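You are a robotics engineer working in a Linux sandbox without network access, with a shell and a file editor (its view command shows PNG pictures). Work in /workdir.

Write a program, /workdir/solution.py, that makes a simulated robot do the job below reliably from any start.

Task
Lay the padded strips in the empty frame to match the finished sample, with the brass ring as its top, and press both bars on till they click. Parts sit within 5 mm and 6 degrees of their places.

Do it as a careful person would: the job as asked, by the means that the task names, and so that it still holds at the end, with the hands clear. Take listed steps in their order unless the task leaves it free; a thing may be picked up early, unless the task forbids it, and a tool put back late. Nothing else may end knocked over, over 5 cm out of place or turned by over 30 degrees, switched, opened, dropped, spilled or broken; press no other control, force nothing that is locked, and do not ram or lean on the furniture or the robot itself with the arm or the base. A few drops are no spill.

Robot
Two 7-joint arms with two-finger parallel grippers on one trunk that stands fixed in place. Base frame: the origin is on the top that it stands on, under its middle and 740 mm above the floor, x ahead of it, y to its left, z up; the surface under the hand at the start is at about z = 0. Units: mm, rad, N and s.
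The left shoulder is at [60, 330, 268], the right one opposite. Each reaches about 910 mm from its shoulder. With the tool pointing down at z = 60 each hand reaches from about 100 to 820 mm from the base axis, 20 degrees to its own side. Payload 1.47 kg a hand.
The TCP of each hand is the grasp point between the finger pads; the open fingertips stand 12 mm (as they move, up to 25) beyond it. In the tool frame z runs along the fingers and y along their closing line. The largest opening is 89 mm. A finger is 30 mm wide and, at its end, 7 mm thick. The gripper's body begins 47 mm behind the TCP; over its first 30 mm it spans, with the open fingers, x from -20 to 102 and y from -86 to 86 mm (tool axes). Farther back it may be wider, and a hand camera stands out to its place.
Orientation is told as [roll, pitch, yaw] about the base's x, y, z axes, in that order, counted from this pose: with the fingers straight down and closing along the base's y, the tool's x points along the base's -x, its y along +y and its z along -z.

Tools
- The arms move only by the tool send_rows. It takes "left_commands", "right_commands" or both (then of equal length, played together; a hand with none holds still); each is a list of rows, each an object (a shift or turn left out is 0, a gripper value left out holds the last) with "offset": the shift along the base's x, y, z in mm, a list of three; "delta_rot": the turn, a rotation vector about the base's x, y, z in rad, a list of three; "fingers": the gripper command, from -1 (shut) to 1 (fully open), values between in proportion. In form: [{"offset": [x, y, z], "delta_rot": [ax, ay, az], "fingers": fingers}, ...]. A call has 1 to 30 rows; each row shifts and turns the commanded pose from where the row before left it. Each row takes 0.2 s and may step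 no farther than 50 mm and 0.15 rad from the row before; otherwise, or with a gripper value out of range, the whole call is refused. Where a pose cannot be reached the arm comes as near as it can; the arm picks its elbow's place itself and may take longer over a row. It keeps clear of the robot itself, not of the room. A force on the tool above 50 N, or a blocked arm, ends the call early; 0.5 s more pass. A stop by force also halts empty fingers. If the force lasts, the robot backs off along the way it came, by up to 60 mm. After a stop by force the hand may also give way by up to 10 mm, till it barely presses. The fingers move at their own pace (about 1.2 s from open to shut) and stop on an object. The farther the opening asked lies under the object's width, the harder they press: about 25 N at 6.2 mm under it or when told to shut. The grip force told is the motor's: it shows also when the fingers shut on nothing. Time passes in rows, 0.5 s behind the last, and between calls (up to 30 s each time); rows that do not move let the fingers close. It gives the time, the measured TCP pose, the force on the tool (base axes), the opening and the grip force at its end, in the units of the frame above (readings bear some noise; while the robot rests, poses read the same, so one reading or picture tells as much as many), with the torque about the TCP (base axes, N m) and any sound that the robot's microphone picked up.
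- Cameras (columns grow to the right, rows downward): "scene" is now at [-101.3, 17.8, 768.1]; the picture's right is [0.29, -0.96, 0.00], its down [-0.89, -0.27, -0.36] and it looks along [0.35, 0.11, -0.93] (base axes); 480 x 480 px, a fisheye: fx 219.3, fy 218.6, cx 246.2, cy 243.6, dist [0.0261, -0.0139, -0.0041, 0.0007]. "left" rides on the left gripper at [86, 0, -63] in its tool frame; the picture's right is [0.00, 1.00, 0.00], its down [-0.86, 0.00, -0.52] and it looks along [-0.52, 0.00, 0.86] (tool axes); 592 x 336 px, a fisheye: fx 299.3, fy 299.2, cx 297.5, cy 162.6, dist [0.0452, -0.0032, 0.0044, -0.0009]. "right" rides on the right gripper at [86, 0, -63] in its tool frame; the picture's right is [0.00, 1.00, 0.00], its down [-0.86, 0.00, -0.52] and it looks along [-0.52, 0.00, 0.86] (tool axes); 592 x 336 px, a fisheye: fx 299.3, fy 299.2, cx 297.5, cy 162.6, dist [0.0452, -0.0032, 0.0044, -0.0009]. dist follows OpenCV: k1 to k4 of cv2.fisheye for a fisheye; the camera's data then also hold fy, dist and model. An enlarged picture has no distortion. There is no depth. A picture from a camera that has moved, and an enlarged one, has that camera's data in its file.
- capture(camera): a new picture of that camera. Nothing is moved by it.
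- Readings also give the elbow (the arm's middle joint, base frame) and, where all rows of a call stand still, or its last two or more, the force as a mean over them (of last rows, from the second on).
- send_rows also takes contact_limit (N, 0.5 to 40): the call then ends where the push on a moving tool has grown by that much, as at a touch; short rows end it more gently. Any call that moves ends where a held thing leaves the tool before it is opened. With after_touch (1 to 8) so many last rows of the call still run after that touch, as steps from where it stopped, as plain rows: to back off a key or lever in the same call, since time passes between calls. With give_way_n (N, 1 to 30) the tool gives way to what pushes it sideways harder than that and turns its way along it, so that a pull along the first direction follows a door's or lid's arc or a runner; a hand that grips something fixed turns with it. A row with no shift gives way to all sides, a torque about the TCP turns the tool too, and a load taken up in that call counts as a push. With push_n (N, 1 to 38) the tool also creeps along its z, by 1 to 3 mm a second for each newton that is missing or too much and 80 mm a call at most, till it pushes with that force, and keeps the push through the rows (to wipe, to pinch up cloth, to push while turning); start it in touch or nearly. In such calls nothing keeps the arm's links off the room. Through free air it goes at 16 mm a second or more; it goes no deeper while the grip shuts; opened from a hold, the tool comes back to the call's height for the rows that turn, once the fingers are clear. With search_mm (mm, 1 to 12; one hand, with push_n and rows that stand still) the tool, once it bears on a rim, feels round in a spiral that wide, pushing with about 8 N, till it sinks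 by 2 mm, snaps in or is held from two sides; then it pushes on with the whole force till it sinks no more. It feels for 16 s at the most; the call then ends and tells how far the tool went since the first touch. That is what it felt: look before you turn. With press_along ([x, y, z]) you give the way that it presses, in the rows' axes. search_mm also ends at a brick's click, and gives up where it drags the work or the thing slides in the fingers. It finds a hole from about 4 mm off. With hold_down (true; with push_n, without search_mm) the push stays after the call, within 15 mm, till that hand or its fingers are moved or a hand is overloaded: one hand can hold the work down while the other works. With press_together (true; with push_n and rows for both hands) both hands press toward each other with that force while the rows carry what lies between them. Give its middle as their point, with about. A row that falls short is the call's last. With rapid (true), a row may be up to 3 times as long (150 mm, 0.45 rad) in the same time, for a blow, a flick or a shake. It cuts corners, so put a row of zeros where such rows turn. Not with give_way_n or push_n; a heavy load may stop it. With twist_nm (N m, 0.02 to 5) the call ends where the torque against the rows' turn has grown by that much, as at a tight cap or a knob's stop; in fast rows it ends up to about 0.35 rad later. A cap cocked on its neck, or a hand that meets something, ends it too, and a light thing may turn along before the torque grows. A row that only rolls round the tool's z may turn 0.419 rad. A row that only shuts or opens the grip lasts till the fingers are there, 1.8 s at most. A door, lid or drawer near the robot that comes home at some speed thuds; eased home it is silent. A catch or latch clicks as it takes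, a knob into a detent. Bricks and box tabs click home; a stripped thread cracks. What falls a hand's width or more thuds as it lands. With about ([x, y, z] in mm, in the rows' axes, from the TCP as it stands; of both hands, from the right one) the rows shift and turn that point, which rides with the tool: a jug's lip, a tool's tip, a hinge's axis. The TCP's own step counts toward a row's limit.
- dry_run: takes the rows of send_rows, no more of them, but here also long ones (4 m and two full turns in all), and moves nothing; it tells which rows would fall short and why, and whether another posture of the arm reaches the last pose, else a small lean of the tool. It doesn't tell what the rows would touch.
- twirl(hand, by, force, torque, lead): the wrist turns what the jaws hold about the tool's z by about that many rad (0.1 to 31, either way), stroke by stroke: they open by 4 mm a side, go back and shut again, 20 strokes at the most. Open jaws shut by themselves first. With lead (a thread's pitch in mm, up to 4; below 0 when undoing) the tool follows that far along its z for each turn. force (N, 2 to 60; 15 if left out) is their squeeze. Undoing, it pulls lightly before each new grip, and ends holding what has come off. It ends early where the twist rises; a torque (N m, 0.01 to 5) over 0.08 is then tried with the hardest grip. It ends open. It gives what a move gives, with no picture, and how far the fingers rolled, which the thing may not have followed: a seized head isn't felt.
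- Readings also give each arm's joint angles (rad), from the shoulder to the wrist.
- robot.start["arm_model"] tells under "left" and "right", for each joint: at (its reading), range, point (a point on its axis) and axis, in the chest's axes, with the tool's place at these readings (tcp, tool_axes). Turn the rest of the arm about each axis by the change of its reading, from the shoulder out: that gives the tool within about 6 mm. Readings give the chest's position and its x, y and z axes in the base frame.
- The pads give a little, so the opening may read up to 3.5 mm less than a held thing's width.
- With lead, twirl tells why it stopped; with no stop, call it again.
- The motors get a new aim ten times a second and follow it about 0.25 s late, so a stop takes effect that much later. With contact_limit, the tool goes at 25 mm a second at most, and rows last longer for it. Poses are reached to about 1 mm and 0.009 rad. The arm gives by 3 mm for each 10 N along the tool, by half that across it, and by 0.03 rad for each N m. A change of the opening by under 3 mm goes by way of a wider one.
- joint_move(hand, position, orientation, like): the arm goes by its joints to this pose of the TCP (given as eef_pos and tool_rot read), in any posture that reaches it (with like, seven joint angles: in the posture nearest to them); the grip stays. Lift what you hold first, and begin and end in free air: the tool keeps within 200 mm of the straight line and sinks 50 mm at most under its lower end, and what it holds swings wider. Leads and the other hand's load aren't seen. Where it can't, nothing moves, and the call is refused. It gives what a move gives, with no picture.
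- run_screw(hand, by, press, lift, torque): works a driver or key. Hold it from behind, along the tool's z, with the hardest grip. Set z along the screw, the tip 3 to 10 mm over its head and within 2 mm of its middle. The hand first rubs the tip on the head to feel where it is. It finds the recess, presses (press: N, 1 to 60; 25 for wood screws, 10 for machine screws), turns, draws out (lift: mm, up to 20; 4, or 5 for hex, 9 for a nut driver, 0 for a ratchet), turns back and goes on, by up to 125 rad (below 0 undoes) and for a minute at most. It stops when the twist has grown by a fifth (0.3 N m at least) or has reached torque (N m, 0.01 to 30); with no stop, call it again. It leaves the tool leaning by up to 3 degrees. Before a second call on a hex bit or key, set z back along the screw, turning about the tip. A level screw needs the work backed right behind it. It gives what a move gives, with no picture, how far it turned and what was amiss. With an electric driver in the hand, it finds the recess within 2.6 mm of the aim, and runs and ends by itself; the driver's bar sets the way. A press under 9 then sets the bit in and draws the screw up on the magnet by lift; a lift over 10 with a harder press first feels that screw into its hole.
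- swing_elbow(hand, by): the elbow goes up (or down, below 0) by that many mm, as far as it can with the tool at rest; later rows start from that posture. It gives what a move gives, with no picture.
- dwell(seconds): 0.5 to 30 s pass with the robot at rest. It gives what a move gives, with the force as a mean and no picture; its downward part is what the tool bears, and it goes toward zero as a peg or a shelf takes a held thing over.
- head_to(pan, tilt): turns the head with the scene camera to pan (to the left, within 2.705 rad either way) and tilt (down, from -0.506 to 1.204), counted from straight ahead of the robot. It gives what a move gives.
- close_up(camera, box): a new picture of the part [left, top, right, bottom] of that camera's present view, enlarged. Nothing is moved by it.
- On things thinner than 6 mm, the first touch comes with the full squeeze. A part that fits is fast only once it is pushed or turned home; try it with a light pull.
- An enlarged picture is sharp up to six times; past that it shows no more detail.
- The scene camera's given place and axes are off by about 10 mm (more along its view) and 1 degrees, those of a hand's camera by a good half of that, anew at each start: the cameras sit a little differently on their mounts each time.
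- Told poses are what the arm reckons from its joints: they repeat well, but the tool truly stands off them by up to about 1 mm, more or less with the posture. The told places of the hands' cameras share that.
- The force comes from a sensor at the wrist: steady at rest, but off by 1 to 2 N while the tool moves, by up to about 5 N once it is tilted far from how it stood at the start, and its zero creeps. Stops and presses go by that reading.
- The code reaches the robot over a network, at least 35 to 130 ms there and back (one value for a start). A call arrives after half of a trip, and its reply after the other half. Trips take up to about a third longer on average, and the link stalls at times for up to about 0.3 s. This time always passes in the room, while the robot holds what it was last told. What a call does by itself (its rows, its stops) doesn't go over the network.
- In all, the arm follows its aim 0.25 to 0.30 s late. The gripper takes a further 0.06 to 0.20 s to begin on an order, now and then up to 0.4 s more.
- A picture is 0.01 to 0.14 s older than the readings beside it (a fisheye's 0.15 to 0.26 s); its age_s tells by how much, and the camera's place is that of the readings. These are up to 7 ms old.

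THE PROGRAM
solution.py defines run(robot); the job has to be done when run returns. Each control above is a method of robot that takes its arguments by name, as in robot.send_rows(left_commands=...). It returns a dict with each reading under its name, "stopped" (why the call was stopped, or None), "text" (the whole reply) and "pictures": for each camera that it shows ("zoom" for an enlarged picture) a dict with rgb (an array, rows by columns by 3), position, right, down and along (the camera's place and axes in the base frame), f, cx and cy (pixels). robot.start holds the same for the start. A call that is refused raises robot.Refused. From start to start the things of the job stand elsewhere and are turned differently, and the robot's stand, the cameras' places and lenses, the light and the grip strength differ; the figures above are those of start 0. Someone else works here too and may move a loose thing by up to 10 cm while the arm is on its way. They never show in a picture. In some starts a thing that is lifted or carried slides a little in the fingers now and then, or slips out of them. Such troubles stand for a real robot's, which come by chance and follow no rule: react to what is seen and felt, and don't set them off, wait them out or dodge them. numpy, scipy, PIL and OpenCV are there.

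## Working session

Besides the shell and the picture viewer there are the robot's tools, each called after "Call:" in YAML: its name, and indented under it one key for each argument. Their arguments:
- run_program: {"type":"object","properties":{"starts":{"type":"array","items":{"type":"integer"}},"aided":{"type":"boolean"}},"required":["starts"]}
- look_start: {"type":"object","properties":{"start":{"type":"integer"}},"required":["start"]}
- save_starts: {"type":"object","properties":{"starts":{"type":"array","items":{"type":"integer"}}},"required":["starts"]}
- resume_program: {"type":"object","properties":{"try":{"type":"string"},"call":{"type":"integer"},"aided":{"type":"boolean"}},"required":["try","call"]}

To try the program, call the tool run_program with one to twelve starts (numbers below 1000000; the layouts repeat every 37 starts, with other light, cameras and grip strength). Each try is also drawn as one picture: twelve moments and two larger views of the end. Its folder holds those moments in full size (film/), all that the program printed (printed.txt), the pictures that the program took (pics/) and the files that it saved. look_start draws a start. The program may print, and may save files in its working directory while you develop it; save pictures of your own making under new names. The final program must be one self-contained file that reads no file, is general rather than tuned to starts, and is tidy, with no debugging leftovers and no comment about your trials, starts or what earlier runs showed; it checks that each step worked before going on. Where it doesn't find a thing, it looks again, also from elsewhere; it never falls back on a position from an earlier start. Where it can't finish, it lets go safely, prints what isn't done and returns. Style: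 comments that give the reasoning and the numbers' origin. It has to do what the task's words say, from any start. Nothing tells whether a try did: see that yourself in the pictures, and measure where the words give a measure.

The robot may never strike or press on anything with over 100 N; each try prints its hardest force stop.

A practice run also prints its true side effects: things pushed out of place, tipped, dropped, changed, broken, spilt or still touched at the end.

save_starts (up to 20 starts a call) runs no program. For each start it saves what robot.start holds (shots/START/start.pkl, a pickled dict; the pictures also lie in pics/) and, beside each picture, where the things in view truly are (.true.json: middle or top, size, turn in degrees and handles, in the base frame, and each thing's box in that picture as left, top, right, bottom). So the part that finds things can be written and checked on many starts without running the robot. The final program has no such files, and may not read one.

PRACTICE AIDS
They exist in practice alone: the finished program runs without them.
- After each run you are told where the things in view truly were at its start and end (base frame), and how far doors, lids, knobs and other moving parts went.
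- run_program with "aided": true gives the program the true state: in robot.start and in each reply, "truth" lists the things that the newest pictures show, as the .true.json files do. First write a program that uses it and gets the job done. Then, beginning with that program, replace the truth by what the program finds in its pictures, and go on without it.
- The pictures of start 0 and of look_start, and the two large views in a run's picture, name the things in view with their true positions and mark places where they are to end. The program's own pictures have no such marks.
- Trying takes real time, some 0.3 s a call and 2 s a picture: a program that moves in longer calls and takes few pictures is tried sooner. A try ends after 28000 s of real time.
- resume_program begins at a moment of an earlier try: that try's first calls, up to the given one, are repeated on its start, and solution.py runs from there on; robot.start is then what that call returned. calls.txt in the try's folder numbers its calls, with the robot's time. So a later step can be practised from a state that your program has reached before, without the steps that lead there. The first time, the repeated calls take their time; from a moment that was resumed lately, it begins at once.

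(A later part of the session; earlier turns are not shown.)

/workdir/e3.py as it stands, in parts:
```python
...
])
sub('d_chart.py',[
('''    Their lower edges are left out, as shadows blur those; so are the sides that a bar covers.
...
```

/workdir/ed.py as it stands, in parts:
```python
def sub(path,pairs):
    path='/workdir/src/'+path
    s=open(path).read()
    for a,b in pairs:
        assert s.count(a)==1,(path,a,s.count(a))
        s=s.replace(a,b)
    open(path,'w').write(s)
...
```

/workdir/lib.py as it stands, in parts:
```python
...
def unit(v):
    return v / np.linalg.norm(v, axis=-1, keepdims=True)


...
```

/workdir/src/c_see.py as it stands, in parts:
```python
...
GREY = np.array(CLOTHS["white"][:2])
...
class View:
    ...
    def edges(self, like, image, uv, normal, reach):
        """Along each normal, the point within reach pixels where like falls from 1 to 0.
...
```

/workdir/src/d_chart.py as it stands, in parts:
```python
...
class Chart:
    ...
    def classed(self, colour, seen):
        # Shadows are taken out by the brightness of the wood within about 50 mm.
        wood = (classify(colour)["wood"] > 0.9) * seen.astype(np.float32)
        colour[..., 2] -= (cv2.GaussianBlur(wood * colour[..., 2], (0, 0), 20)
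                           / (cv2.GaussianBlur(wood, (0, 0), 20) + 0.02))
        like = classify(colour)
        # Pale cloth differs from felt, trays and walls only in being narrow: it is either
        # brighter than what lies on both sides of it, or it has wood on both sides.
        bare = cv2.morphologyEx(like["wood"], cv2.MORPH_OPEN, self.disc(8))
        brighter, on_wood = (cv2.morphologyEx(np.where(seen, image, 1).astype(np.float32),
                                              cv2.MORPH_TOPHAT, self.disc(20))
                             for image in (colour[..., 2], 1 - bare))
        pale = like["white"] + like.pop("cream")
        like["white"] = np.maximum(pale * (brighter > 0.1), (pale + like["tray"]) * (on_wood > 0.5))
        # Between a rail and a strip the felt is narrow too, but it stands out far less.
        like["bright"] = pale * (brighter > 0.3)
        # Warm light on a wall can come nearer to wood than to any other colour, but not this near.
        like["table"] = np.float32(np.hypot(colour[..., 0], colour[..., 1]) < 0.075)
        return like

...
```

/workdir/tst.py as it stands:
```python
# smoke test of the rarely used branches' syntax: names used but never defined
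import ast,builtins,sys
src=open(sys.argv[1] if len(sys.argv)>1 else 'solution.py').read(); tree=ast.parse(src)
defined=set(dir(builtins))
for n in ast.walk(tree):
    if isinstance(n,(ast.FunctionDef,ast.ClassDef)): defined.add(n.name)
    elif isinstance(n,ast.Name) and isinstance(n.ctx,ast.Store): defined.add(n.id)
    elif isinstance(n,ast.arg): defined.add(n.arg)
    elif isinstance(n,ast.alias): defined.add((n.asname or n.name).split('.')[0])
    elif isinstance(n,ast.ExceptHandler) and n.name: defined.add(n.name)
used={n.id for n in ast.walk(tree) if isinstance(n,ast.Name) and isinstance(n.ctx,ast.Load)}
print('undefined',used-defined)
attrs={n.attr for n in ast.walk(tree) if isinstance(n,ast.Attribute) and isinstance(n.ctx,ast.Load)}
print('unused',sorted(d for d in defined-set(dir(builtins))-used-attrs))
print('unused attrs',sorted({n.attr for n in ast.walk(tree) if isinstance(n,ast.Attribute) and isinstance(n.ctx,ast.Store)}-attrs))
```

```bash
cd /workdir; sed -n '/def recover/,$p' src/e_job.py; cat src/f_run.py; cat k2.py; cat final.sh build.sh
```

```text
    def recover(self):
        """After trouble: a lost part is written off, and the hands go up out of the clutter."""
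        grasp = self.holding
        if grasp:
            # Fingers that have lost their part need a moment to shut.
            grasp.arm.call("dwell", seconds=0.5)
            if grasp.arm.opening < grasp.width - 5:
                fell_at = grasp.arm.pose @ grasp.held
                self.let_go(grasp.part, Pose.flat(*fell_at.p[:2], 13, fell_at.yaw))
                grasp.part.fell = True
        for arm in self.arms:
            if arm.pose.p[2] < 95:
                arm.move(arm.aim.shifted(Z * (100 - arm.aim.p[2])), step=15, contact_limit=20)
            if not self.ready:
                # The scene camera is needed next.
                arm.park()

    def attempt(self, action):
        """Tells whether the action went through; if not, says why and makes the hands safe."""
        for next_action in (action, self.recover):
            try:
                next_action()
                return next_action is action
            except FAILURES as why:
                print(why)
        return False

    def work(self):
        """Steps on until all is done, or until STEPS in a row have finished no part."""
        fruitless = 0
        while (self.left_over() or not self.ready) and fruitless < STEPS:
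            before = len(self.left_over())
            self.attempt(self.step)
            fruitless += 1 if self.ready else STEPS / 4
            if len(self.left_over()) < before:
                fruitless = 0
                save(self, "p%02d" % (18 - len(self.left_over())))
                note("saved", 18 - len(self.left_over()), real=time.time() - T0)

    def release_here(self):
        """Lowers what is held onto whatever lies under it and lets go."""
        grasp, arm = self.holding, self.holding.arm
        arm.feel(Pose((*arm.aim.p[:2], 20), arm.aim.R), 3.0)
        arm.grip(grasp.width + 12)
        self.let_go(grasp.part, None)
        self.recover()

    def leave(self):
        """Puts down what is still held and takes both hands away."""
        if self.holding:
            self.attempt(lambda: self.set_down(self.holding, self.holding.part))
        if self.holding:
            self.attempt(self.release_here)
        for arm in self.arms:
            self.attempt(arm.park)


def run(robot):
    job = Job(robot)
    job.work()
    job.leave()
    if not job.ready:
        print("Not done: the sample or the frame couldn't be made out, so nothing was laid.")
    elif job.left_over():
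        print("Not done:", ", ".join(map(str, job.left_over())))
    else:
        print("All strips are laid and both bars are on.")
from k1 import *
import glob
out={}
runs=sorted(os.path.basename(r) for r in glob.glob('runs/0[2-4]*_start*'))
seen=set()
for run in runs[::-1]:
    s=run.split('start')[1]
    fs=sorted(os.path.basename(f) for f in glob.glob(f'runs/{run}/pics/*.json'))
    fs=[f for f in fs if not f.startswith('000')][:5]
    if s in seen or [f[4:8] for f in fs]!=['scen']+['zoom']*4 or int(fs[0][:3])>12: continue
    seen.add(s)
    try: j=replay(run)
    except Exception as e: print(run,'ERR',repr(e)); continue
    W=j.furniture; woods=[]
    for v in j.chart.views:
        log=np.log(cv2.GaussianBlur(v.rgb,(0,0),0.8)+6); c=np.stack([log[...,0]-log[...,1],log[...,2]-log[...,1],log[...,1]],-1)
        woods.append((c-v.colour)[0,0].astype(float).round(2).tolist())
    j.spot_frame(j.chart); j.assign(j.chart,j.parts)
    print(run,'far %.0f right %.0f left %.0f yaw %.3f'%(W[0][1][0],W[1][2][1],W[2][1][1],W[0][0].yaw),'width %.0f'%(W[2][1][1]-W[1][2][1]),'found',sum(p.pose is not None for p in j.parts),woods,flush=True)
#!/bin/sh
cat src/[a-y]_*.py | grep -v '^\s*\(note\|dump\|peek\|save\)(' > ${1:-solution.py}
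python3 -m py_compile ${1:-solution.py}
#!/bin/sh
cat src/[a-y]_*.py src/z_debug.py > lib.py
cat lib.py "$1" > solution.py
```

```bash
cd /workdir; cp -r src src_v8; cat > /tmp/e.py <<'EOF'
from ed import *
sub('d_chart.py',[('''        # Warm light on a wall can come nearer to wood than to any other colour, but not this near.
        like["table"] = np.float32(np.hypot(colour[..., 0], colour[..., 1]) < 0.075)
''','''        # Warm light on a wall can come nearer to wood than to any other colour, but it stays
        # greyer than the table, whose own hue may deepen a good deal toward its edges.
        greyer = colour[..., :2] @ unit(GREY)
        off_hue = colour[..., :2] @ (unit(GREY)[::-1] * (1, -1))
        like["table"] = np.float32((greyer < 0.085) & (greyer > -0.2) & (np.abs(off_hue) < 0.06))
''')])
EOF
PYTHONPATH=. python3 /tmp/e.py; ./build.sh r1.py; time OMP_NUM_THREADS=1 python3 k2.py 2>&1 | cut -c1-110
```

```text
042_start143 far 700 right -468 left 872 yaw 0.000 width 1340 found 17 [[0.28, -0.34, 4.98], [0.28, -0.35, 4.9
042_start140 far 705 right -819 left 509 yaw -0.026 width 1327 found 18 [[0.21, -0.29, 4.85], [0.2, -0.29, 5.1
042_start138 far 736 right -920 left 422 yaw -0.004 width 1343 found 16 [[0.13, -0.26, 4.67], [0.12, -0.26, 4.
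042_start137 far 724 right -597 left 779 yaw -0.011 width 1376 found 18 [[0.21, -0.28, 5.03], [0.21, -0.28, 5.
042_start133 far 714 right -886 left 482 yaw 0.014 width 1368 found 19 [[0.17, -0.26, 4.69], [0.16, -0.26, 4.9
042_start129 far 741 right -956 left 374 yaw 0.014 width 1330 found 18 [[0.16, -0.29, 4.89], [0.16, -0.29, 5.0
042_start126 far 700 right -501 left 838 yaw -0.019 width 1339 found 17 [[0.21, -0.28, 5.03], [0.22, -0.3, 4.9
042_start123 far 728 right -467 left 916 yaw -0.005 width 1383 found 17 [[0.21, -0.31, 4.99], [0.22, -0.33, 4.
042_start120 far 758 right -893 left 513 yaw -0.019 width 1406 found 16 [[0.11, -0.23, 4.88], [0.1, -0.24, 5.0
042_start117 far 719 right -874 left 489 yaw -0.009 width 1363 found 16 [[0.2, -0.31, 5.05], [0.19, -0.31, 5.2
042_start113 far 708 right -870 left 493 yaw 0.009 width 1363 found 18 [[0.18, -0.27, 5.0], [0.18, -0.28, 5.12
042_start111 far 713 right -471 left 897 yaw 0.004 width 1368 found 18 [[0.17, -0.29, 5.05], [0.18, -0.31, 4.9
038_start99 far 675 right -546 left 824 yaw 0.002 width 1370 found 18 [[0.17, -0.27, 5.04], [0.17, -0.28, 5.05
038_start81 far 714 right -912 left 380 yaw -0.005 width 1292 found 17 [[0.18, -0.24, 4.86], [0.18, -0.25, 4.9
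038_start79 far 725 right -479 left 874 yaw 0.019 width 1353 found 16 [[0.2, -0.3, 4.83], [0.22, -0.33, 4.78],
038_start109 far 717 right -803 left 522 yaw -0.019 width 1325 found 16 [[0.15, -0.3, 5.02], [0.15, -0.32, 5.1
038_start108 far 706 right -927 left 376 yaw 0.003 width 1303 found 17 [[0.29, -0.35, 4.86], [0.28, -0.35, 5.0
038_start107 far 746 right -901 left 469 yaw 0.006 width 1370 found 16 [[0.16, -0.23, 4.77], [0.15, -0.24, 4.9
038_start104 far 719 right -750 left 603 yaw -0.020 width 1354 found 18 [[0.21, -0.29, 4.9], [0.2, -0.28, 5.18
038_start102 far 752 right -908 left 509 yaw 0.000 width 1416 found 17 [[0.16, -0.24, 4.96], [0.16, -0.24, 5.0
036_start82 far 732 right -552 left 822 yaw -0.025 width 1375 found 18 [[0.18, -0.28, 5.07], [0.18, -0.28, 5.1
036_start73 far 747 right -487 left 906 yaw 0.008 width 1394 found 18 [[0.16, -0.24, 5.11], [0.16, -0.26, 4.96
036_start58 far 727 right -934 left 392 yaw 0.010 width 1326 found 17 [[0.18, -0.26, 4.73], [0.17, -0.26, 4.96
036_start56 far 727 right -826 left 526 yaw -0.006 width 1352 found 17 [[0.18, -0.27, 4.85], [0.17, -0.27, 5.1
035_start68 far 728 right -525 left 829 yaw 0.030 width 1355 found 17 [[0.17, -0.25, 5.07], [0.17, -0.27, 5.04
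035_start61 far 722 right -600 left 757 yaw 0.009 width 1357 found 18 [[0.16, -0.26, 5.11], [0.21, -0.32, 5.19
034_start60 far 752 right -497 left 875 yaw -0.009 width 1372 found 15 [[0.19, -0.27, 4.98], [0.19, -0.28, 4.9
034_start53 far 714 right -644 left 720 yaw 0.025 width 1363 found 19 [[0.21, -0.31, 5.02], [0.21, -0.32, 4.93
030_start48 far 753 right -567 left 813 yaw -0.005 width 1380 found 17 [[0.21, -0.29, 5.02], [0.21, -0.3, 5.13
030_start45 far 740 right -602 left 804 yaw -0.005 width 1406 found 18 [[0.19, -0.26, 5.07], [0.19, -0.28, 5.0
028_start57 far 759 right -618 left 772 yaw -0.061 width 1391 found 19 [[0.13, -0.25, 5.11], [0.13, -0.26, 5.1
028_start54 far 712 right -908 left 471 yaw 0.027 width 1379 found 17 [[0.23, -0.28, 4.78], [0.22, -0.28, 4.99
028_start51 far 713 right -463 left 908 yaw -0.008 width 1371 found 19 [[0.24, -0.29, 4.96], [0.25, -0.31, 4.8
028_start50 far 708 right -873 left 437 yaw -0.029 width 1310 found 15 [[0.21, -0.32, 4.99], [0.21, -0.33, 5.1
028_start47 far 732 right -891 left 489 yaw 0.005 width 1380 found 17 [[0.22, -0.27, 4.83], [0.21, -0.26, 5.09
028_start41 far 736 right -483 left 904 yaw -0.007 width 1387 found 17 [[0.18, -0.29, 4.88], [0.19, -0.3, 4.73
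028_start40 far 719 right -493 left 835 yaw 0.011 width 1328 found 16 [[0.2, -0.3, 5.03], [0.21, -0.3, 4.81], 
028_start38 far 723 right -475 left 877 yaw 0.004 width 1352 found 18 [[0.16, -0.28, 4.89], [0.19, -0.3, 4.73]
024_start29 far 728 right -847 left 497 yaw -0.004 width 1345 found 18 [[0.19, -0.29, 4.73], [0.17, -0.29, 5.0
024_start27 far 702 right -872 left 417 yaw -0.031 width 1289 found 17 [[0.19, -0.28, 4.9], [0.19, -0.29, 5.03
024_start26 far 748 right -560 left 790 yaw 0.000 width 1350 found 17 [[0.15, -0.25, 5.01], [0.14, -0.26, 5.03
024_start2 far 690 right -824 left 501 yaw -0.014 width 1324 found 18 [[0.21, -0.3, 5.05], [0.22, -0.32, 5.21]
024_start18 far 718 right -944 left 378 yaw 0.024 width 1322 found 17 [[0.3, -0.33, 4.85], [0.29, -0.32, 5.09]
024_start0 far 734 right -473 left 927 yaw -0.017 width 1399 found 18 [[0.16, -0.3, 4.9], [0.18, -0.33, 4.74],
023_start4 far 721 right -462 left 917 yaw -0.018 width 1379 found 17 [[0.19, -0.28, 5.0], [0.2, -0.29, 4.76],
real	1m56.636s
user	1m55.531s
sys	0m0.934s
```

```bash
cd /workdir; ./final.sh; python3 tst.py solution.py; awk 'length>100' solution.py | head; wc solution.py; grep -n -i -E "start [0-9]|trial|debug|TODO|truth|pickle|open\(" solution.py | head
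```

```text
undefined set()
unused ['_', '__call__', '__init__', '__matmul__', '__str__', 'run']
unused attrs []
  2550  17288 132121 solution.py
2053:        trial, pushes = copy.copy(self), []
2056:                trial.frame = self.frame @ Pose(way * far)
2057:                if all(trial.placers(part) for part in self.left_over()):
```

```bash
cd /workdir; sed -i 's/\btrial\b/shifted/g' src/e_job.py; grep -n "shifted, pushes\|shifted\.frame\|shifted\.placers" src/e_job.py; sed -i 's/shifted, pushes = copy.copy(self)/supposed, pushes = copy.copy(self)/; s/shifted\.frame = /supposed.frame = /; s/all(shifted\.placers/all(supposed.placers/' src/e_job.py; grep -n supposed src/e_job.py; ./final.sh; python3 tst.py solution.py; awk 'length>100' solution.py; cp solution.py /tmp/final_043.py
```

```text
649:        shifted, pushes = copy.copy(self), []
652:                shifted.frame = self.frame @ Pose(way * far)
653:                if all(shifted.placers(part) for part in self.left_over()):
649:        supposed, pushes = copy.copy(self), []
652:                supposed.frame = self.frame @ Pose(way * far)
653:                if all(supposed.placers(part) for part in self.left_over()):
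undefined set()
unused ['_', '__call__', '__init__', '__matmul__', '__str__', 'run']
unused attrs []
```

Call:
run_program:
  starts: [200,201,202,203,204,205,206,207,208,209,210,211]

```text
start 200: the program ran to its end; ended at 891 s after 636 calls; force stops 0; side effects: none; picture: runs/043_start200/film.png
truly, at the start (base frame, mm): patchwork frame middle [366.0, 180.0, 11.0], turned -90.0 degrees; long padded strip middle [234.0, 506.0, 17.0], turned -90.0 degrees; short padded strip middle [170.0, 270.0, 9.0], turned -120.0 degrees; short padded strip middle [282.0, 536.0, 17.0], turned -90.0 degrees; short padded strip middle [664.0, 437.0, 9.0], turned -14.0 degrees; long padded strip middle [155.0, 425.0, 9.0], turned 79.0 degrees; short padded strip middle [231.0, 664.0, 9.0], turned -136.0 degrees; short padded strip middle [378.0, 536.0, 17.0], turned -90.0 degrees; long padded strip middle [382.0, 352.0, 17.0], turned 9.0 degrees; short padded strip middle [426.0, 506.0, 17.0], turned -90.0 degrees; padded square middle [157.0, 176.0, 9.0], turned 63.0 degrees; short padded strip middle [189.0, -202.0, 14.0], turned -30.0 degrees; long padded strip middle [147.0, 72.0, 9.0], turned -118.0 degrees; long padded strip middle [385.0, -64.0, 17.0], turned -91.0 degrees; short padded strip middle [353.0, -208.0, 17.0], turned 122.0 degrees; long padded strip middle [254.0, -72.0, 17.0], turned -71.0 degrees
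truly, at the end (base frame, mm): patchwork frame middle [366.0, 179.0, 11.0], turned -90.0 degrees; long padded strip middle [436.0, 179.0, 15.0], turned -91.0 degrees; short padded strip middle [349.0, 113.0, 15.0], turned 180.0 degrees; short padded strip middle [340.0, 225.0, 15.0], turned 180.0 degrees; long padded strip middle [264.0, 169.0, 15.0], turned 90.0 degrees; short padded strip middle [340.0, 205.0, 15.0], turned -1.0 degrees; short padded strip middle [340.0, 245.0, 15.0], turned 180.0 degrees; long padded strip middle [303.0, 168.0, 15.0], turned -90.0 degrees; short padded strip middle [349.0, 93.0, 15.0], turned 180.0 degrees; padded square middle [350.0, 178.0, 15.0], turned 0.0 degrees; short padded strip middle [340.0, 265.0, 15.0], turned 180.0 degrees; long padded strip middle [323.0, 169.0, 15.0], turned -90.0 degrees; long padded strip middle [416.0, 178.0, 15.0], turned -90.0 degrees; short padded strip middle [350.0, 133.0, 15.0], turned 180.0 degrees; long padded strip middle [284.0, 169.0, 15.0], turned -90.0 degrees; long padded strip middle [396.0, 178.0, 15.0], turned -90.0 degrees
the left arm fell short: None
All strips are laid and both bars are on.

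start 201: the program ran to its end; ended at 1034 s after 705 calls; force stops 0; side effects: none; picture: runs/043_start201/film.png
truly, at the start (base frame, mm): patchwork frame middle [367.0, 80.0, 11.0], turned -90.0 degrees; long padded strip middle [169.0, 385.0, 9.0], turned 86.0 degrees; short padded strip middle [202.0, 38.0, 9.0], turned -113.0 degrees; short padded strip middle [302.0, 436.0, 17.0], turned -103.0 degrees; short padded strip middle [303.0, 309.0, 17.0], turned -110.0 degrees; long padded strip middle [372.0, 440.0, 17.0], turned -89.0 degrees; short padded strip middle [581.0, 215.0, 9.0], turned -174.0 degrees; short padded strip middle [419.0, 461.0, 17.0], turned -89.0 degrees; long padded strip middle [423.0, 317.0, 17.0], turned -89.0 degrees; short padded strip middle [468.0, 432.0, 17.0], turned -89.0 degrees; padded square middle [194.0, 230.0, 9.0], turned -172.0 degrees; short padded strip middle [402.0, -163.0, 17.0], turned 103.0 degrees; long padded strip middle [378.0, -321.0, 17.0], turned 119.0 degrees; long padded strip middle [154.0, -414.0, 9.0], turned 12.0 degrees; short padded strip middle [300.0, -388.0, 13.0], turned 73.0 degrees; long padded strip middle [212.0, -121.0, 16.0], turned -131.0 degrees
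truly, at the end (base frame, mm): patchwork frame middle [392.0, 66.0, 11.0], turned -90.0 degrees; long padded strip middle [169.0, 385.0, 9.0], turned 86.0 degrees; short padded strip middle [377.0, 38.0, 15.0], turned -180.0 degrees; short padded strip middle [376.0, -1.0, 15.0], turned -180.0 degrees; short padded strip middle [303.0, 309.0, 17.0], turned -110.0 degrees; long padded strip middle [290.0, 56.0, 15.0], turned -90.0 degrees; short padded strip middle [558.0, 207.0, 9.0], turned -168.0 degrees; short padded strip middle [419.0, 461.0, 17.0], turned -89.0 degrees; long padded strip middle [330.0, 55.0, 15.0], turned -90.0 degrees; short padded strip middle [376.0, -21.0, 15.0], turned -180.0 degrees; padded square middle [376.0, 64.0, 15.0], turned 90.0 degrees; short padded strip middle [402.0, -163.0, 17.0], turned 103.0 degrees; long padded strip middle [350.0, 54.0, 15.0], turned 90.0 degrees; long padded strip middle [154.0, -414.0, 9.0], turned 12.0 degrees; short padded strip middle [375.0, 19.0, 15.0], turned -180.0 degrees; long padded strip middle [310.0, 55.0, 15.0], turned -90.0 degrees
the views of the green piece of 52 mm don't agree
the views of the green piece of 52 mm don't agree
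the fingers shut to 0.0 mm on the green piece of 52 mm
the green piece of 52 mm isn't where it seemed to be
the green piece of 52 mm isn't where it seemed to be
what was taken for the green piece of 52 mm is the green piece of 72 mm
the green piece of 52 mm isn't where it seemed to be
the green piece of 52 mm is nowhere to be seen
the green piece of 52 mm isn't where it seemed to be
what was taken for the green piece of 52 mm is the green piece of 72 mm
the green piece of 52 mm isn't where it seemed to be
the green piece of 52 mm is nowhere to be seen
the green piece of 52 mm isn't where it seemed to be
what was taken for the green piece of 52 mm is the green piece of 72 mm
the green piece of 52 mm is nowhere to be seen
the green piece of 52 mm isn't where it seemed to be
what was taken for the green piece of 52 mm is the green piece of 72 mm
the green piece of 52 mm isn't where it seemed to be
the green piece of 52 mm is nowhere to be seen
the green piece of 52 mm isn't where it seemed to be
what was taken for the green piece of 52 mm is the green piece of 72 mm
the green piece of 52 mm isn't where it seemed to be
the green piece of 52 mm is nowhere to be seen
the green piece of 52 mm isn't where it seemed to be
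Not done: the green piece of 52 mm, the green piece of 72 mm, the orange piece of 92 mm, the orange piece of 112 mm, the blue piece of 132 mm, the blue piece of 152 mm, the teal piece of 172 mm, the teal piece of 192 mm, a bar, a bar

start 202: the program ran to its end; ended at 974 s after 688 calls; force stops 0; side effects: none; picture: runs/043_start202/film.png
truly, at the start (base frame, mm): patchwork frame middle [367.0, -170.0, 11.0], turned -90.0 degrees; long padded strip middle [247.0, 206.0, 17.0], turned 92.0 degrees; short padded strip middle [433.0, 124.0, 17.0], turned 164.0 degrees; short padded strip middle [161.0, 145.0, 9.0], turned 172.0 degrees; short padded strip middle [139.0, -74.0, 9.0], turned 65.0 degrees; long padded strip middle [323.0, 242.0, 17.0], turned 91.0 degrees; short padded strip middle [142.0, 95.0, 9.0], turned 13.0 degrees; short padded strip middle [389.0, 182.0, 17.0], turned -90.0 degrees; long padded strip middle [437.0, -45.0, 10.0], turned -178.0 degrees; short padded strip middle [597.0, 95.0, 9.0], turned -121.0 degrees; padded square middle [436.0, 188.0, 17.0], turned -8.0 degrees; short padded strip middle [245.0, -418.0, 17.0], turned -90.0 degrees; long padded strip middle [186.0, -232.0, 9.0], turned 179.0 degrees; long padded strip middle [237.0, -661.0, 9.0], turned 22.0 degrees; short padded strip middle [293.0, -552.0, 17.0], turned -90.0 degrees; long padded strip middle [617.0, -369.0, 9.0], turned 113.0 degrees
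truly, at the end (base frame, mm): patchwork frame middle [367.0, -171.0, 11.0], turned -90.0 degrees; long padded strip middle [436.0, -171.0, 15.0], turned 90.0 degrees; short padded strip middle [349.0, -197.0, 15.0], turned -180.0 degrees; short padded strip middle [350.0, -238.0, 15.0], turned 180.0 degrees; short padded strip middle [341.0, -126.0, 15.0], turned 0.0 degrees; long padded strip middle [264.0, -181.0, 15.0], turned 90.0 degrees; short padded strip middle [340.0, -146.0, 15.0], turned 0.0 degrees; short padded strip middle [340.0, -106.0, 15.0], turned 180.0 degrees; long padded strip middle [304.0, -182.0, 15.0], turned 90.0 degrees; short padded strip middle [350.0, -258.0, 15.0], turned 180.0 degrees; padded square middle [350.0, -172.0, 15.0], turned 0.0 degrees; short padded strip middle [341.0, -85.0, 15.0], turned 180.0 degrees; long padded strip middle [324.0, -182.0, 15.0], turned -91.0 degrees; long padded strip middle [416.0, -172.0, 15.0], turned 90.0 degrees; short padded strip middle [350.0, -218.0, 15.0], turned 0.0 degrees; long padded strip middle [284.0, -181.0, 15.0], turned 90.0 degrees
the fingers shut to 18.0 mm on the cream piece of 92 mm
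the views of the orange piece of 92 mm don't agree
All strips are laid and both bars are on.

start 203: the program ran to its end; ended at 1726 s after 1060 calls; force stops 0; side effects: none; picture: runs/043_start203/film.png
truly, at the start (base frame, mm): patchwork frame middle [361.0, -265.0, 11.0], turned -88.0 degrees; long padded strip middle [296.0, 106.0, 17.0], turned -93.0 degrees; short padded strip middle [297.0, -113.0, 17.0], turned 65.0 degrees; short padded strip middle [592.0, 28.0, 9.0], turned -55.0 degrees; short padded strip middle [587.0, -108.0, 9.0], turned -168.0 degrees; long padded strip middle [236.0, -32.0, 17.0], turned -98.0 degrees; short padded strip middle [125.0, -142.0, 9.0], turned -31.0 degrees; short padded strip middle [371.0, 164.0, 17.0], turned -95.0 degrees; long padded strip middle [158.0, 20.0, 9.0], turned -129.0 degrees; short padded strip middle [437.0, 52.0, 17.0], turned -90.0 degrees; padded square middle [369.0, -24.0, 17.0], turned -57.0 degrees; short padded strip middle [190.0, -547.0, 15.0], turned 145.0 degrees; long padded strip middle [395.0, -686.0, 17.0], turned -42.0 degrees; long padded strip middle [178.0, -331.0, 9.0], turned -76.0 degrees; short padded strip middle [135.0, -653.0, 9.0], turned -30.0 degrees; long padded strip middle [391.0, -519.0, 17.0], turned -91.0 degrees
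truly, at the end (base frame, mm): patchwork frame middle [333.0, -254.0, 11.0], turned -88.0 degrees; long padded strip middle [404.0, -252.0, 15.0], turned -88.0 degrees; short padded strip middle [317.0, -282.0, 15.0], turned 2.0 degrees; short padded strip middle [319.0, -322.0, 15.0], turned -178.0 degrees; short padded strip middle [305.0, -211.0, 15.0], turned -178.0 degrees; long padded strip middle [232.0, -268.0, 15.0], turned -88.0 degrees; short padded strip middle [305.0, -230.0, 15.0], turned 2.0 degrees; short padded strip middle [305.0, -190.0, 15.0], turned 2.0 degrees; long padded strip middle [271.0, -268.0, 15.0], turned -88.0 degrees; short padded strip middle [320.0, -341.0, 15.0], turned -178.0 degrees; padded square middle [317.0, -256.0, 15.0], turned -88.0 degrees; short padded strip middle [304.0, -169.0, 15.0], turned -178.0 degrees; long padded strip middle [291.0, -267.0, 15.0], turned 92.0 degrees; long padded strip middle [383.0, -253.0, 15.0], turned -88.0 degrees; short padded strip middle [318.0, -302.0, 15.0], turned -178.0 degrees; long padded strip middle [251.0, -268.0, 15.0], turned -88.0 degrees
the white piece of 172 mm met something 24.7 mm too high
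the left arm finds no free way
the left arm finds no free way
the left arm finds no free way
the cream piece of 92 mm isn't where it seemed to be
the left arm finds no free way
the left arm finds no free way
the left arm finds no free way
the cream piece of 72 mm isn't where it seemed to be
the fingers didn't get down beside the orange piece of 92 mm
the fingers didn't get down beside the orange piece of 92 mm
the fingers didn't get down beside the orange piece of 92 mm
the fingers didn't get down beside the orange piece of 92 mm
the teal piece of 192 mm met something 7.5 mm too high
the teal piece of 192 mm met something 6.1 mm too high
the teal piece of 192 mm doesn't lie flat in its place: its top is off by 4.0 mm
the fingers didn't get down beside the teal piece of 192 mm
All strips are laid and both bars are on.

start 204: the program ran to its end; ended at 939 s after 668 calls; force stops 0; side effects: none; picture: runs/043_start204/film.png
truly, at the start (base frame, mm): patchwork frame middle [370.0, -179.0, 11.0], turned -89.0 degrees; long padded strip middle [245.0, 152.0, 17.0], turned -90.0 degrees; short padded strip middle [132.0, -67.0, 9.0], turned 28.0 degrees; short padded strip middle [292.0, 235.0, 17.0], turned 78.0 degrees; short padded strip middle [102.0, -141.0, 9.0], turned 168.0 degrees; long padded strip middle [341.0, 162.0, 17.0], turned -90.0 degrees; short padded strip middle [83.0, 159.0, 9.0], turned 164.0 degrees; short padded strip middle [419.0, 192.0, 17.0], turned -75.0 degrees; long padded strip middle [409.0, 18.0, 17.0], turned -111.0 degrees; short padded strip middle [605.0, 161.0, 9.0], turned -48.0 degrees; padded square middle [49.0, 98.0, 9.0], turned 128.0 degrees; short padded strip middle [195.0, -461.0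, 14.0], turned 4.0 degrees; long padded strip middle [160.0, -546.0, 9.0], turned -101.0 degrees; long padded strip middle [591.0, -390.0, 13.0], turned 170.0 degrees; short padded strip middle [330.0, -550.0, 17.0], turned 124.0 degrees; long padded strip middle [320.0, -395.0, 17.0], turned -101.0 degrees
truly, at the end (base frame, mm): patchwork frame middle [370.0, -179.0, 11.0], turned -89.0 degrees; long padded strip middle [441.0, -177.0, 15.0], turned -89.0 degrees; short padded strip middle [354.0, -206.0, 15.0], turned 1.0 degrees; short padded strip middle [356.0, -247.0, 15.0], turned 1.0 degrees; short padded strip middle [343.0, -134.0, 15.0], turned -179.0 degrees; long padded strip middle [269.0, -192.0, 15.0], turned -89.0 degrees; short padded strip middle [343.0, -155.0, 15.0], turned -179.0 degrees; short padded strip middle [344.0, -114.0, 15.0], turned -179.0 degrees; long padded strip middle [308.0, -192.0, 15.0], turned -89.0 degrees; short padded strip middle [356.0, -266.0, 15.0], turned -179.0 degrees; padded square middle [355.0, -180.0, 15.0], turned 91.0 degrees; short padded strip middle [343.0, -94.0, 15.0], turned -179.0 degrees; long padded strip middle [328.0, -191.0, 15.0], turned -89.0 degrees; long padded strip middle [420.0, -179.0, 15.0], turned -89.0 degrees; short padded strip middle [356.0, -227.0, 15.0], turned -179.0 degrees; long padded strip middle [288.0, -191.0, 15.0], turned -89.0 degrees
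the orange piece of 112 mm met something above the table
no click was heard from a bar
a bar doesn't lie flat in its place: its top is off by 6.3 mm
All strips are laid and both bars are on.

start 205: the program ran to its end; ended at 981 s after 664 calls; force stops 0; side effects: none; picture: runs/043_start205/film.png
truly, at the start (base frame, mm): patchwork frame middle [395.0, 30.0, 11.0], turned 2.0 degrees; long padded strip middle [219.0, 115.0, 9.0], turned 98.0 degrees; short padded strip middle [101.0, 125.0, 9.0], turned 59.0 degrees; short padded strip middle [293.0, 382.0, 17.0], turned -90.0 degrees; short padded strip middle [429.0, 239.0, 17.0], turned -62.0 degrees; long padded strip middle [341.0, 362.0, 17.0], turned -90.0 degrees; short padded strip middle [432.0, 388.0, 17.0], turned -71.0 degrees; short padded strip middle [389.0, 382.0, 17.0], turned -90.0 degrees; long padded strip middle [208.0, 387.0, 15.0], turned 143.0 degrees; short padded strip middle [581.0, 293.0, 9.0], turned 92.0 degrees; padded square middle [207.0, 292.0, 13.0], turned -114.0 degrees; short padded strip middle [186.0, -177.0, 14.0], turned -133.0 degrees; long padded strip middle [406.0, -291.0, 17.0], turned -30.0 degrees; long padded strip middle [293.0, -208.0, 17.0], turned -90.0 degrees; short padded strip middle [388.0, -373.0, 17.0], turned -163.0 degrees; long padded strip middle [341.0, -188.0, 17.0], turned -90.0 degrees
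truly, at the end (base frame, mm): patchwork frame middle [397.0, 30.0, 11.0], turned 2.0 degrees; long padded strip middle [394.0, 100.0, 15.0], turned -178.0 degrees; short padded strip middle [464.0, 16.0, 15.0], turned -88.0 degrees; short padded strip middle [352.0, 2.0, 15.0], turned -88.0 degrees; long padded strip middle [411.0, -72.0, 15.0], turned -178.0 degrees; short padded strip middle [372.0, 2.0, 15.0], turned -88.0 degrees; short padded strip middle [332.0, 2.0, 15.0], turned -88.0 degrees; long padded strip middle [410.0, -32.0, 15.0], turned 2.0 degrees; short padded strip middle [484.0, 16.0, 15.0], turned 92.0 degrees; padded square middle [399.0, 13.0, 15.0], turned -178.0 degrees; short padded strip middle [311.0, 1.0, 15.0], turned -88.0 degrees; long padded strip middle [409.0, -12.0, 15.0], turned 2.0 degrees; long padded strip middle [395.0, 80.0, 15.0], turned -178.0 degrees; short padded strip middle [444.0, 15.0, 15.0], turned -88.0 degrees; long padded strip middle [410.0, -52.0, 15.0], turned -178.0 degrees; long padded strip middle [397.0, 60.0, 15.0], turned -178.0 degrees
the views of the cream piece of 72 mm don't agree
All strips are laid and both bars are on.

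start 206: the program ran to its end; ended at 960 s after 662 calls; force stops 0; side effects: none; picture: runs/043_start206/film.png
truly, at the start (base frame, mm): patchwork frame middle [374.0, -265.0, 11.0], turned -93.0 degrees; long padded strip middle [245.0, 52.0, 17.0], turned -90.0 degrees; short padded strip middle [163.0, -309.0, 9.0], turned -23.0 degrees; short padded strip middle [289.0, -19.0, 17.0], turned -88.0 degrees; short padded strip middle [442.0, 3.0, 17.0], turned -110.0 degrees; long padded strip middle [154.0, 30.0, 9.0], turned 63.0 degrees; short padded strip middle [240.0, -90.0, 17.0], turned 98.0 degrees; short padded strip middle [326.0, -39.0, 17.0], turned 91.0 degrees; long padded strip middle [154.0, -147.0, 9.0], turned 129.0 degrees; short padded strip middle [418.0, 150.0, 17.0], turned -70.0 degrees; padded square middle [341.0, 121.0, 17.0], turned 130.0 degrees; short padded strip middle [367.0, -464.0, 17.0], turned -176.0 degrees; long padded strip middle [257.0, -772.0, 9.0], turned -58.0 degrees; long padded strip middle [109.0, -568.0, 9.0], turned -140.0 degrees; short padded strip middle [152.0, -420.0, 9.0], turned 156.0 degrees; long padded strip middle [571.0, -467.0, 13.0], turned 176.0 degrees
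truly, at the end (base frame, mm): patchwork frame middle [374.0, -265.0, 11.0], turned -93.0 degrees; long padded strip middle [445.0, -269.0, 15.0], turned -93.0 degrees; short padded strip middle [357.0, -290.0, 15.0], turned -3.0 degrees; short padded strip middle [355.0, -331.0, 15.0], turned 177.0 degrees; short padded strip middle [351.0, -218.0, 15.0], turned -3.0 degrees; long padded strip middle [272.0, -270.0, 15.0], turned 87.0 degrees; short padded strip middle [349.0, -238.0, 15.0], turned -3.0 degrees; short padded strip middle [352.0, -198.0, 15.0], turned -3.0 degrees; long padded strip middle [312.0, -272.0, 15.0], turned -93.0 degrees; short padded strip middle [354.0, -350.0, 15.0], turned 177.0 degrees; padded square middle [358.0, -265.0, 15.0], turned 87.0 degrees; short padded strip middle [354.0, -178.0, 15.0], turned -3.0 degrees; long padded strip middle [332.0, -273.0, 15.0], turned 87.0 degrees; long padded strip middle [424.0, -268.0, 15.0], turned -93.0 degrees; short padded strip middle [356.0, -311.0, 15.0], turned 177.0 degrees; long padded strip middle [292.0, -271.0, 15.0], turned -93.0 degrees
the cream piece of 72 mm isn't where it seemed to be
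All strips are laid and both bars are on.

start 207: the program ran to its end; ended at 936 s after 665 calls; force stops 0; side effects: none; picture: runs/043_start207/film.png
truly, at the start (base frame, mm): patchwork frame middle [359.0, -170.0, 11.0], turned -87.0 degrees; long padded strip middle [245.0, 152.0, 17.0], turned -90.0 degrees; short padded strip middle [314.0, 74.0, 17.0], turned 66.0 degrees; short padded strip middle [321.0, 169.0, 17.0], turned -120.0 degrees; short padded strip middle [140.0, -73.0, 9.0], turned -40.0 degrees; long padded strip middle [138.0, 128.0, 9.0], turned 44.0 degrees; short padded strip middle [300.0, 3.0, 17.0], turned -25.0 degrees; short padded strip middle [389.0, 182.0, 17.0], turned -90.0 degrees; long padded strip middle [559.0, 27.0, 9.0], turned -116.0 degrees; short padded strip middle [437.0, 152.0, 17.0], turned -90.0 degrees; padded square middle [654.0, 81.0, 9.0], turned -62.0 degrees; short padded strip middle [165.0, -433.0, 15.0], turned 3.0 degrees; long padded strip middle [263.0, -365.0, 17.0], turned 32.0 degrees; long padded strip middle [360.0, -604.0, 17.0], turned 76.0 degrees; short padded strip middle [370.0, -334.0, 17.0], turned 2.0 degrees; long padded strip middle [167.0, -205.0, 9.0], turned 86.0 degrees
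truly, at the end (base frame, mm): patchwork frame middle [359.0, -172.0, 11.0], turned -86.0 degrees; long padded strip middle [429.0, -167.0, 15.0], turned -87.0 degrees; short padded strip middle [344.0, -200.0, 15.0], turned 4.0 degrees; short padded strip middle [346.0, -240.0, 15.0], turned -176.0 degrees; short padded strip middle [330.0, -129.0, 15.0], turned 4.0 degrees; long padded strip middle [258.0, -189.0, 15.0], turned 94.0 degrees; short padded strip middle [330.0, -148.0, 15.0], turned 3.0 degrees; short padded strip middle [328.0, -109.0, 15.0], turned 4.0 degrees; long padded strip middle [297.0, -187.0, 15.0], turned -86.0 degrees; short padded strip middle [348.0, -259.0, 15.0], turned -176.0 degrees; padded square middle [342.0, -173.0, 15.0], turned -86.0 degrees; short padded strip middle [328.0, -87.0, 15.0], turned 3.0 degrees; long padded strip middle [317.0, -186.0, 15.0], turned 94.0 degrees; long padded strip middle [409.0, -170.0, 15.0], turned 93.0 degrees; short padded strip middle [346.0, -220.0, 15.0], turned 4.0 degrees; long padded strip middle [277.0, -188.0, 15.0], turned 94.0 degrees
the right arm fell short: stopped in row 4 (right hand): the held thing left the tool; the commanded pose is now the measured one
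the right arm was stopped: stopped (right hand): the held thing left the tool; the commanded pose is now the measured one
All strips are laid and both bars are on.

start 208: the program ran to its end; ended at 1151 s after 754 calls; force stops 0; side effects: none; picture: runs/043_start208/film.png
truly, at the start (base frame, mm): patchwork frame middle [369.0, 244.0, 11.0], turned -94.0 degrees; long padded strip middle [246.0, 569.0, 17.0], turned -90.0 degrees; short padded strip middle [152.0, 309.0, 9.0], turned -174.0 degrees; short padded strip middle [193.0, 651.0, 9.0], turned 80.0 degrees; short padded strip middle [105.0, 234.0, 9.0], turned 7.0 degrees; long padded strip middle [307.0, 685.0, 17.0], turned -90.0 degrees; short padded strip middle [160.0, 109.0, 9.0], turned 30.0 degrees; short padded strip middle [140.0, 488.0, 9.0], turned 124.0 degrees; long padded strip middle [370.0, 477.0, 17.0], turned -108.0 degrees; short padded strip middle [522.0, 568.0, 14.0], turned -99.0 degrees; padded square middle [438.0, 673.0, 17.0], turned 88.0 degrees; short padded strip middle [104.0, -83.0, 9.0], turned 89.0 degrees; long padded strip middle [285.0, -269.0, 9.0], turned 160.0 degrees; long padded strip middle [387.0, -75.0, 17.0], turned 91.0 degrees; short padded strip middle [539.0, -115.0, 10.0], turned 70.0 degrees; long padded strip middle [306.0, 34.0, 17.0], turned -55.0 degrees
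truly, at the end (base frame, mm): patchwork frame middle [369.0, 243.0, 11.0], turned -93.0 degrees; long padded strip middle [439.0, 239.0, 15.0], turned -94.0 degrees; short padded strip middle [352.0, 217.0, 15.0], turned 177.0 degrees; short padded strip middle [349.0, 178.0, 15.0], turned -3.0 degrees; short padded strip middle [346.0, 291.0, 15.0], turned -3.0 degrees; long padded strip middle [267.0, 239.0, 15.0], turned -93.0 degrees; short padded strip middle [344.0, 271.0, 15.0], turned -3.0 degrees; short padded strip middle [347.0, 311.0, 15.0], turned 177.0 degrees; long padded strip middle [306.0, 236.0, 15.0], turned -93.0 degrees; short padded strip middle [348.0, 158.0, 15.0], turned 177.0 degrees; padded square middle [353.0, 243.0, 15.0], turned -2.0 degrees; short padded strip middle [348.0, 331.0, 15.0], turned 177.0 degrees; long padded strip middle [327.0, 234.0, 15.0], turned -92.0 degrees; long padded strip middle [419.0, 240.0, 15.0], turned 86.0 degrees; short padded strip middle [350.0, 197.0, 15.0], turned 177.0 degrees; long padded strip middle [286.0, 237.0, 15.0], turned -93.0 degrees
the fingers shut to 18.7 mm on the white piece of 152 mm
the fingers shut to 18.0 mm on the cream piece of 72 mm
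All strips are laid and both bars are on.

start 209: the program ran to its end; ended at 856 s after 603 calls; force stops 0; side effects: none; picture: runs/043_start209/film.png
truly, at the start (base frame, mm): patchwork frame middle [378.0, 123.0, 11.0], turned -88.0 degrees; long padded strip middle [245.0, 452.0, 17.0], turned -90.0 degrees; short padded strip middle [71.0, 225.0, 9.0], turned 133.0 degrees; short padded strip middle [113.0, 461.0, 9.0], turned 86.0 degrees; short padded strip middle [293.0, 319.0, 17.0], turned 106.0 degrees; long padded strip middle [341.0, 462.0, 17.0], turned -90.0 degrees; short padded strip middle [387.0, 308.0, 17.0], turned 78.0 degrees; short padded strip middle [389.0, 482.0, 17.0], turned -90.0 degrees; long padded strip middle [152.0, 160.0, 9.0], turned 49.0 degrees; short padded strip middle [574.0, 409.0, 9.0], turned 85.0 degrees; padded square middle [440.0, 503.0, 17.0], turned -93.0 degrees; short padded strip middle [199.0, -42.0, 9.0], turned 98.0 degrees; long padded strip middle [148.0, -92.0, 9.0], turned -88.0 degrees; long padded strip middle [293.0, -108.0, 17.0], turned -90.0 degrees; short padded strip middle [206.0, -274.0, 14.0], turned 3.0 degrees; long padded strip middle [341.0, -88.0, 17.0], turned -90.0 degrees
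truly, at the end (base frame, mm): patchwork frame middle [378.0, 123.0, 11.0], turned -88.0 degrees; long padded strip middle [449.0, 126.0, 15.0], turned -88.0 degrees; short padded strip middle [365.0, 56.0, 15.0], turned 2.0 degrees; short padded strip middle [351.0, 167.0, 15.0], turned 2.0 degrees; long padded strip middle [276.0, 109.0, 15.0], turned -88.0 degrees; short padded strip middle [351.0, 147.0, 15.0], turned 2.0 degrees; short padded strip middle [350.0, 188.0, 15.0], turned -178.0 degrees; long padded strip middle [316.0, 111.0, 15.0], turned -88.0 degrees; short padded strip middle [365.0, 36.0, 15.0], turned 2.0 degrees; padded square middle [361.0, 122.0, 15.0], turned -178.0 degrees; short padded strip middle [350.0, 208.0, 15.0], turned -178.0 degrees; long padded strip middle [336.0, 111.0, 15.0], turned -88.0 degrees; long padded strip middle [429.0, 124.0, 15.0], turned -88.0 degrees; short padded strip middle [365.0, 75.0, 15.0], turned 2.0 degrees; long padded strip middle [296.0, 110.0, 15.0], turned -88.0 degrees; long padded strip middle [408.0, 123.0, 15.0], turned 92.0 degrees
the views of the white piece of 172 mm don't agree
All strips are laid and both bars are on.

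start 210: the program ran to its end; ended at 974 s after 671 calls; force stops 0; side effects: none; picture: runs/043_start210/film.png
truly, at the start (base frame, mm): patchwork frame middle [316.0, 180.0, 11.0], turned -90.0 degrees; long padded strip middle [195.0, 502.0, 17.0], turned -90.0 degrees; short padded strip middle [337.0, 531.0, 17.0], turned 2.0 degrees; short padded strip middle [243.0, 532.0, 17.0], turned -90.0 degrees; short padded strip middle [382.0, 358.0, 17.0], turned 103.0 degrees; long padded strip middle [72.0, 508.0, 9.0], turned -89.0 degrees; short padded strip middle [149.0, 275.0, 9.0], turned 12.0 degrees; short padded strip middle [395.0, 518.0, 17.0], turned -84.0 degrees; long padded strip middle [97.0, 205.0, 9.0], turned 8.0 degrees; short padded strip middle [568.0, 439.0, 9.0], turned 91.0 degrees; padded square middle [288.0, 465.0, 17.0], turned 118.0 degrees; short padded strip middle [91.0, 54.0, 9.0], turned 106.0 degrees; long padded strip middle [280.0, -7.0, 17.0], turned 3.0 degrees; long padded strip middle [192.0, -102.0, 17.0], turned 178.0 degrees; short padded strip middle [286.0, -165.0, 17.0], turned 20.0 degrees; long padded strip middle [351.0, -237.0, 17.0], turned 8.0 degrees
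truly, at the end (base frame, mm): patchwork frame middle [316.0, 179.0, 11.0], turned -90.0 degrees; long padded strip middle [387.0, 179.0, 15.0], turned -90.0 degrees; short padded strip middle [299.0, 112.0, 15.0], turned 180.0 degrees; short padded strip middle [290.0, 225.0, 15.0], turned 0.0 degrees; long padded strip middle [214.0, 169.0, 15.0], turned -90.0 degrees; short padded strip middle [291.0, 204.0, 15.0], turned 0.0 degrees; short padded strip middle [290.0, 244.0, 15.0], turned 180.0 degrees; long padded strip middle [254.0, 168.0, 15.0], turned 89.0 degrees; short padded strip middle [300.0, 93.0, 15.0], turned 0.0 degrees; padded square middle [300.0, 178.0, 15.0], turned 90.0 degrees; short padded strip middle [291.0, 266.0, 15.0], turned 0.0 degrees; long padded strip middle [274.0, 168.0, 15.0], turned 89.0 degrees; long padded strip middle [366.0, 178.0, 15.0], turned -90.0 degrees; short padded strip middle [300.0, 132.0, 15.0], turned 0.0 degrees; long padded strip middle [234.0, 169.0, 15.0], turned 90.0 degrees; long padded strip middle [346.0, 178.0, 15.0], turned -90.0 degrees
All strips are laid and both bars are on.

start 211: the program ran to its end; ended at 960 s after 663 calls; force stops 0; side effects: none; picture: runs/043_start211/film.png
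truly, at the start (base frame, mm): patchwork frame middle [367.0, 130.0, 11.0], turned -90.0 degrees; long padded strip middle [211.0, 471.0, 9.0], turned 98.0 degrees; short padded strip middle [85.0, 418.0, 9.0], turned -55.0 degrees; short padded strip middle [328.0, 347.0, 17.0], turned 83.0 degrees; short padded strip middle [184.0, 227.0, 9.0], turned -129.0 degrees; long padded strip middle [372.0, 475.0, 17.0], turned -91.0 degrees; short padded strip middle [196.0, 93.0, 9.0], turned -149.0 degrees; short padded strip middle [447.0, 568.0, 17.0], turned 112.0 degrees; long padded strip middle [447.0, 471.0, 17.0], turned 177.0 degrees; short padded strip middle [655.0, 364.0, 9.0], turned 68.0 degrees; padded square middle [513.0, 281.0, 16.0], turned 73.0 degrees; short padded strip middle [273.0, -91.0, 17.0], turned 96.0 degrees; long padded strip middle [133.0, -167.0, 9.0], turned -172.0 degrees; long padded strip middle [530.0, -158.0, 15.0], turned -74.0 degrees; short padded strip middle [323.0, -381.0, 9.0], turned 119.0 degrees; long padded strip middle [345.0, -95.0, 17.0], turned -87.0 degrees
truly, at the end (base frame, mm): patchwork frame middle [367.0, 130.0, 11.0], turned -90.0 degrees; long padded strip middle [437.0, 130.0, 15.0], turned 90.0 degrees; short padded strip middle [350.0, 63.0, 15.0], turned 0.0 degrees; short padded strip middle [340.0, 176.0, 15.0], turned 180.0 degrees; long padded strip middle [264.0, 119.0, 15.0], turned -90.0 degrees; short padded strip middle [340.0, 156.0, 15.0], turned -179.0 degrees; short padded strip middle [341.0, 195.0, 15.0], turned 0.0 degrees; long padded strip middle [304.0, 119.0, 15.0], turned 90.0 degrees; short padded strip middle [350.0, 43.0, 15.0], turned 0.0 degrees; padded square middle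 [351.0, 130.0, 15.0], turned 0.0 degrees; short padded strip middle [341.0, 215.0, 15.0], turned 180.0 degrees; long padded strip middle [324.0, 118.0, 15.0], turned -90.0 degrees; long padded strip middle [417.0, 129.0, 15.0], turned -90.0 degrees; short padded strip middle [350.0, 83.0, 15.0], turned -180.0 degrees; long padded strip middle [284.0, 119.0, 15.0], turned -90.0 degrees; long padded strip middle [396.0, 129.0, 15.0], turned -90.0 degrees
the views of the white piece of 152 mm don't agree
All strips are laid and both bars are on.
```

```bash
cd /workdir; ls runs/043_start200 runs/043_start200/film; ls runs/043_start201/pics | wc -l
```

```text
runs/043_start200:
calls.txt
film
film.png
pics
printed.txt
solution.py

runs/043_start200/film:
00_0s.png
01_33s.png
02_70s.png
03_109s.png
04_153s.png
05_218s.png
06_301s.png
07_417s.png
08_574s.png
09_674s.png
10_791s.png
11_891s.png
382
```

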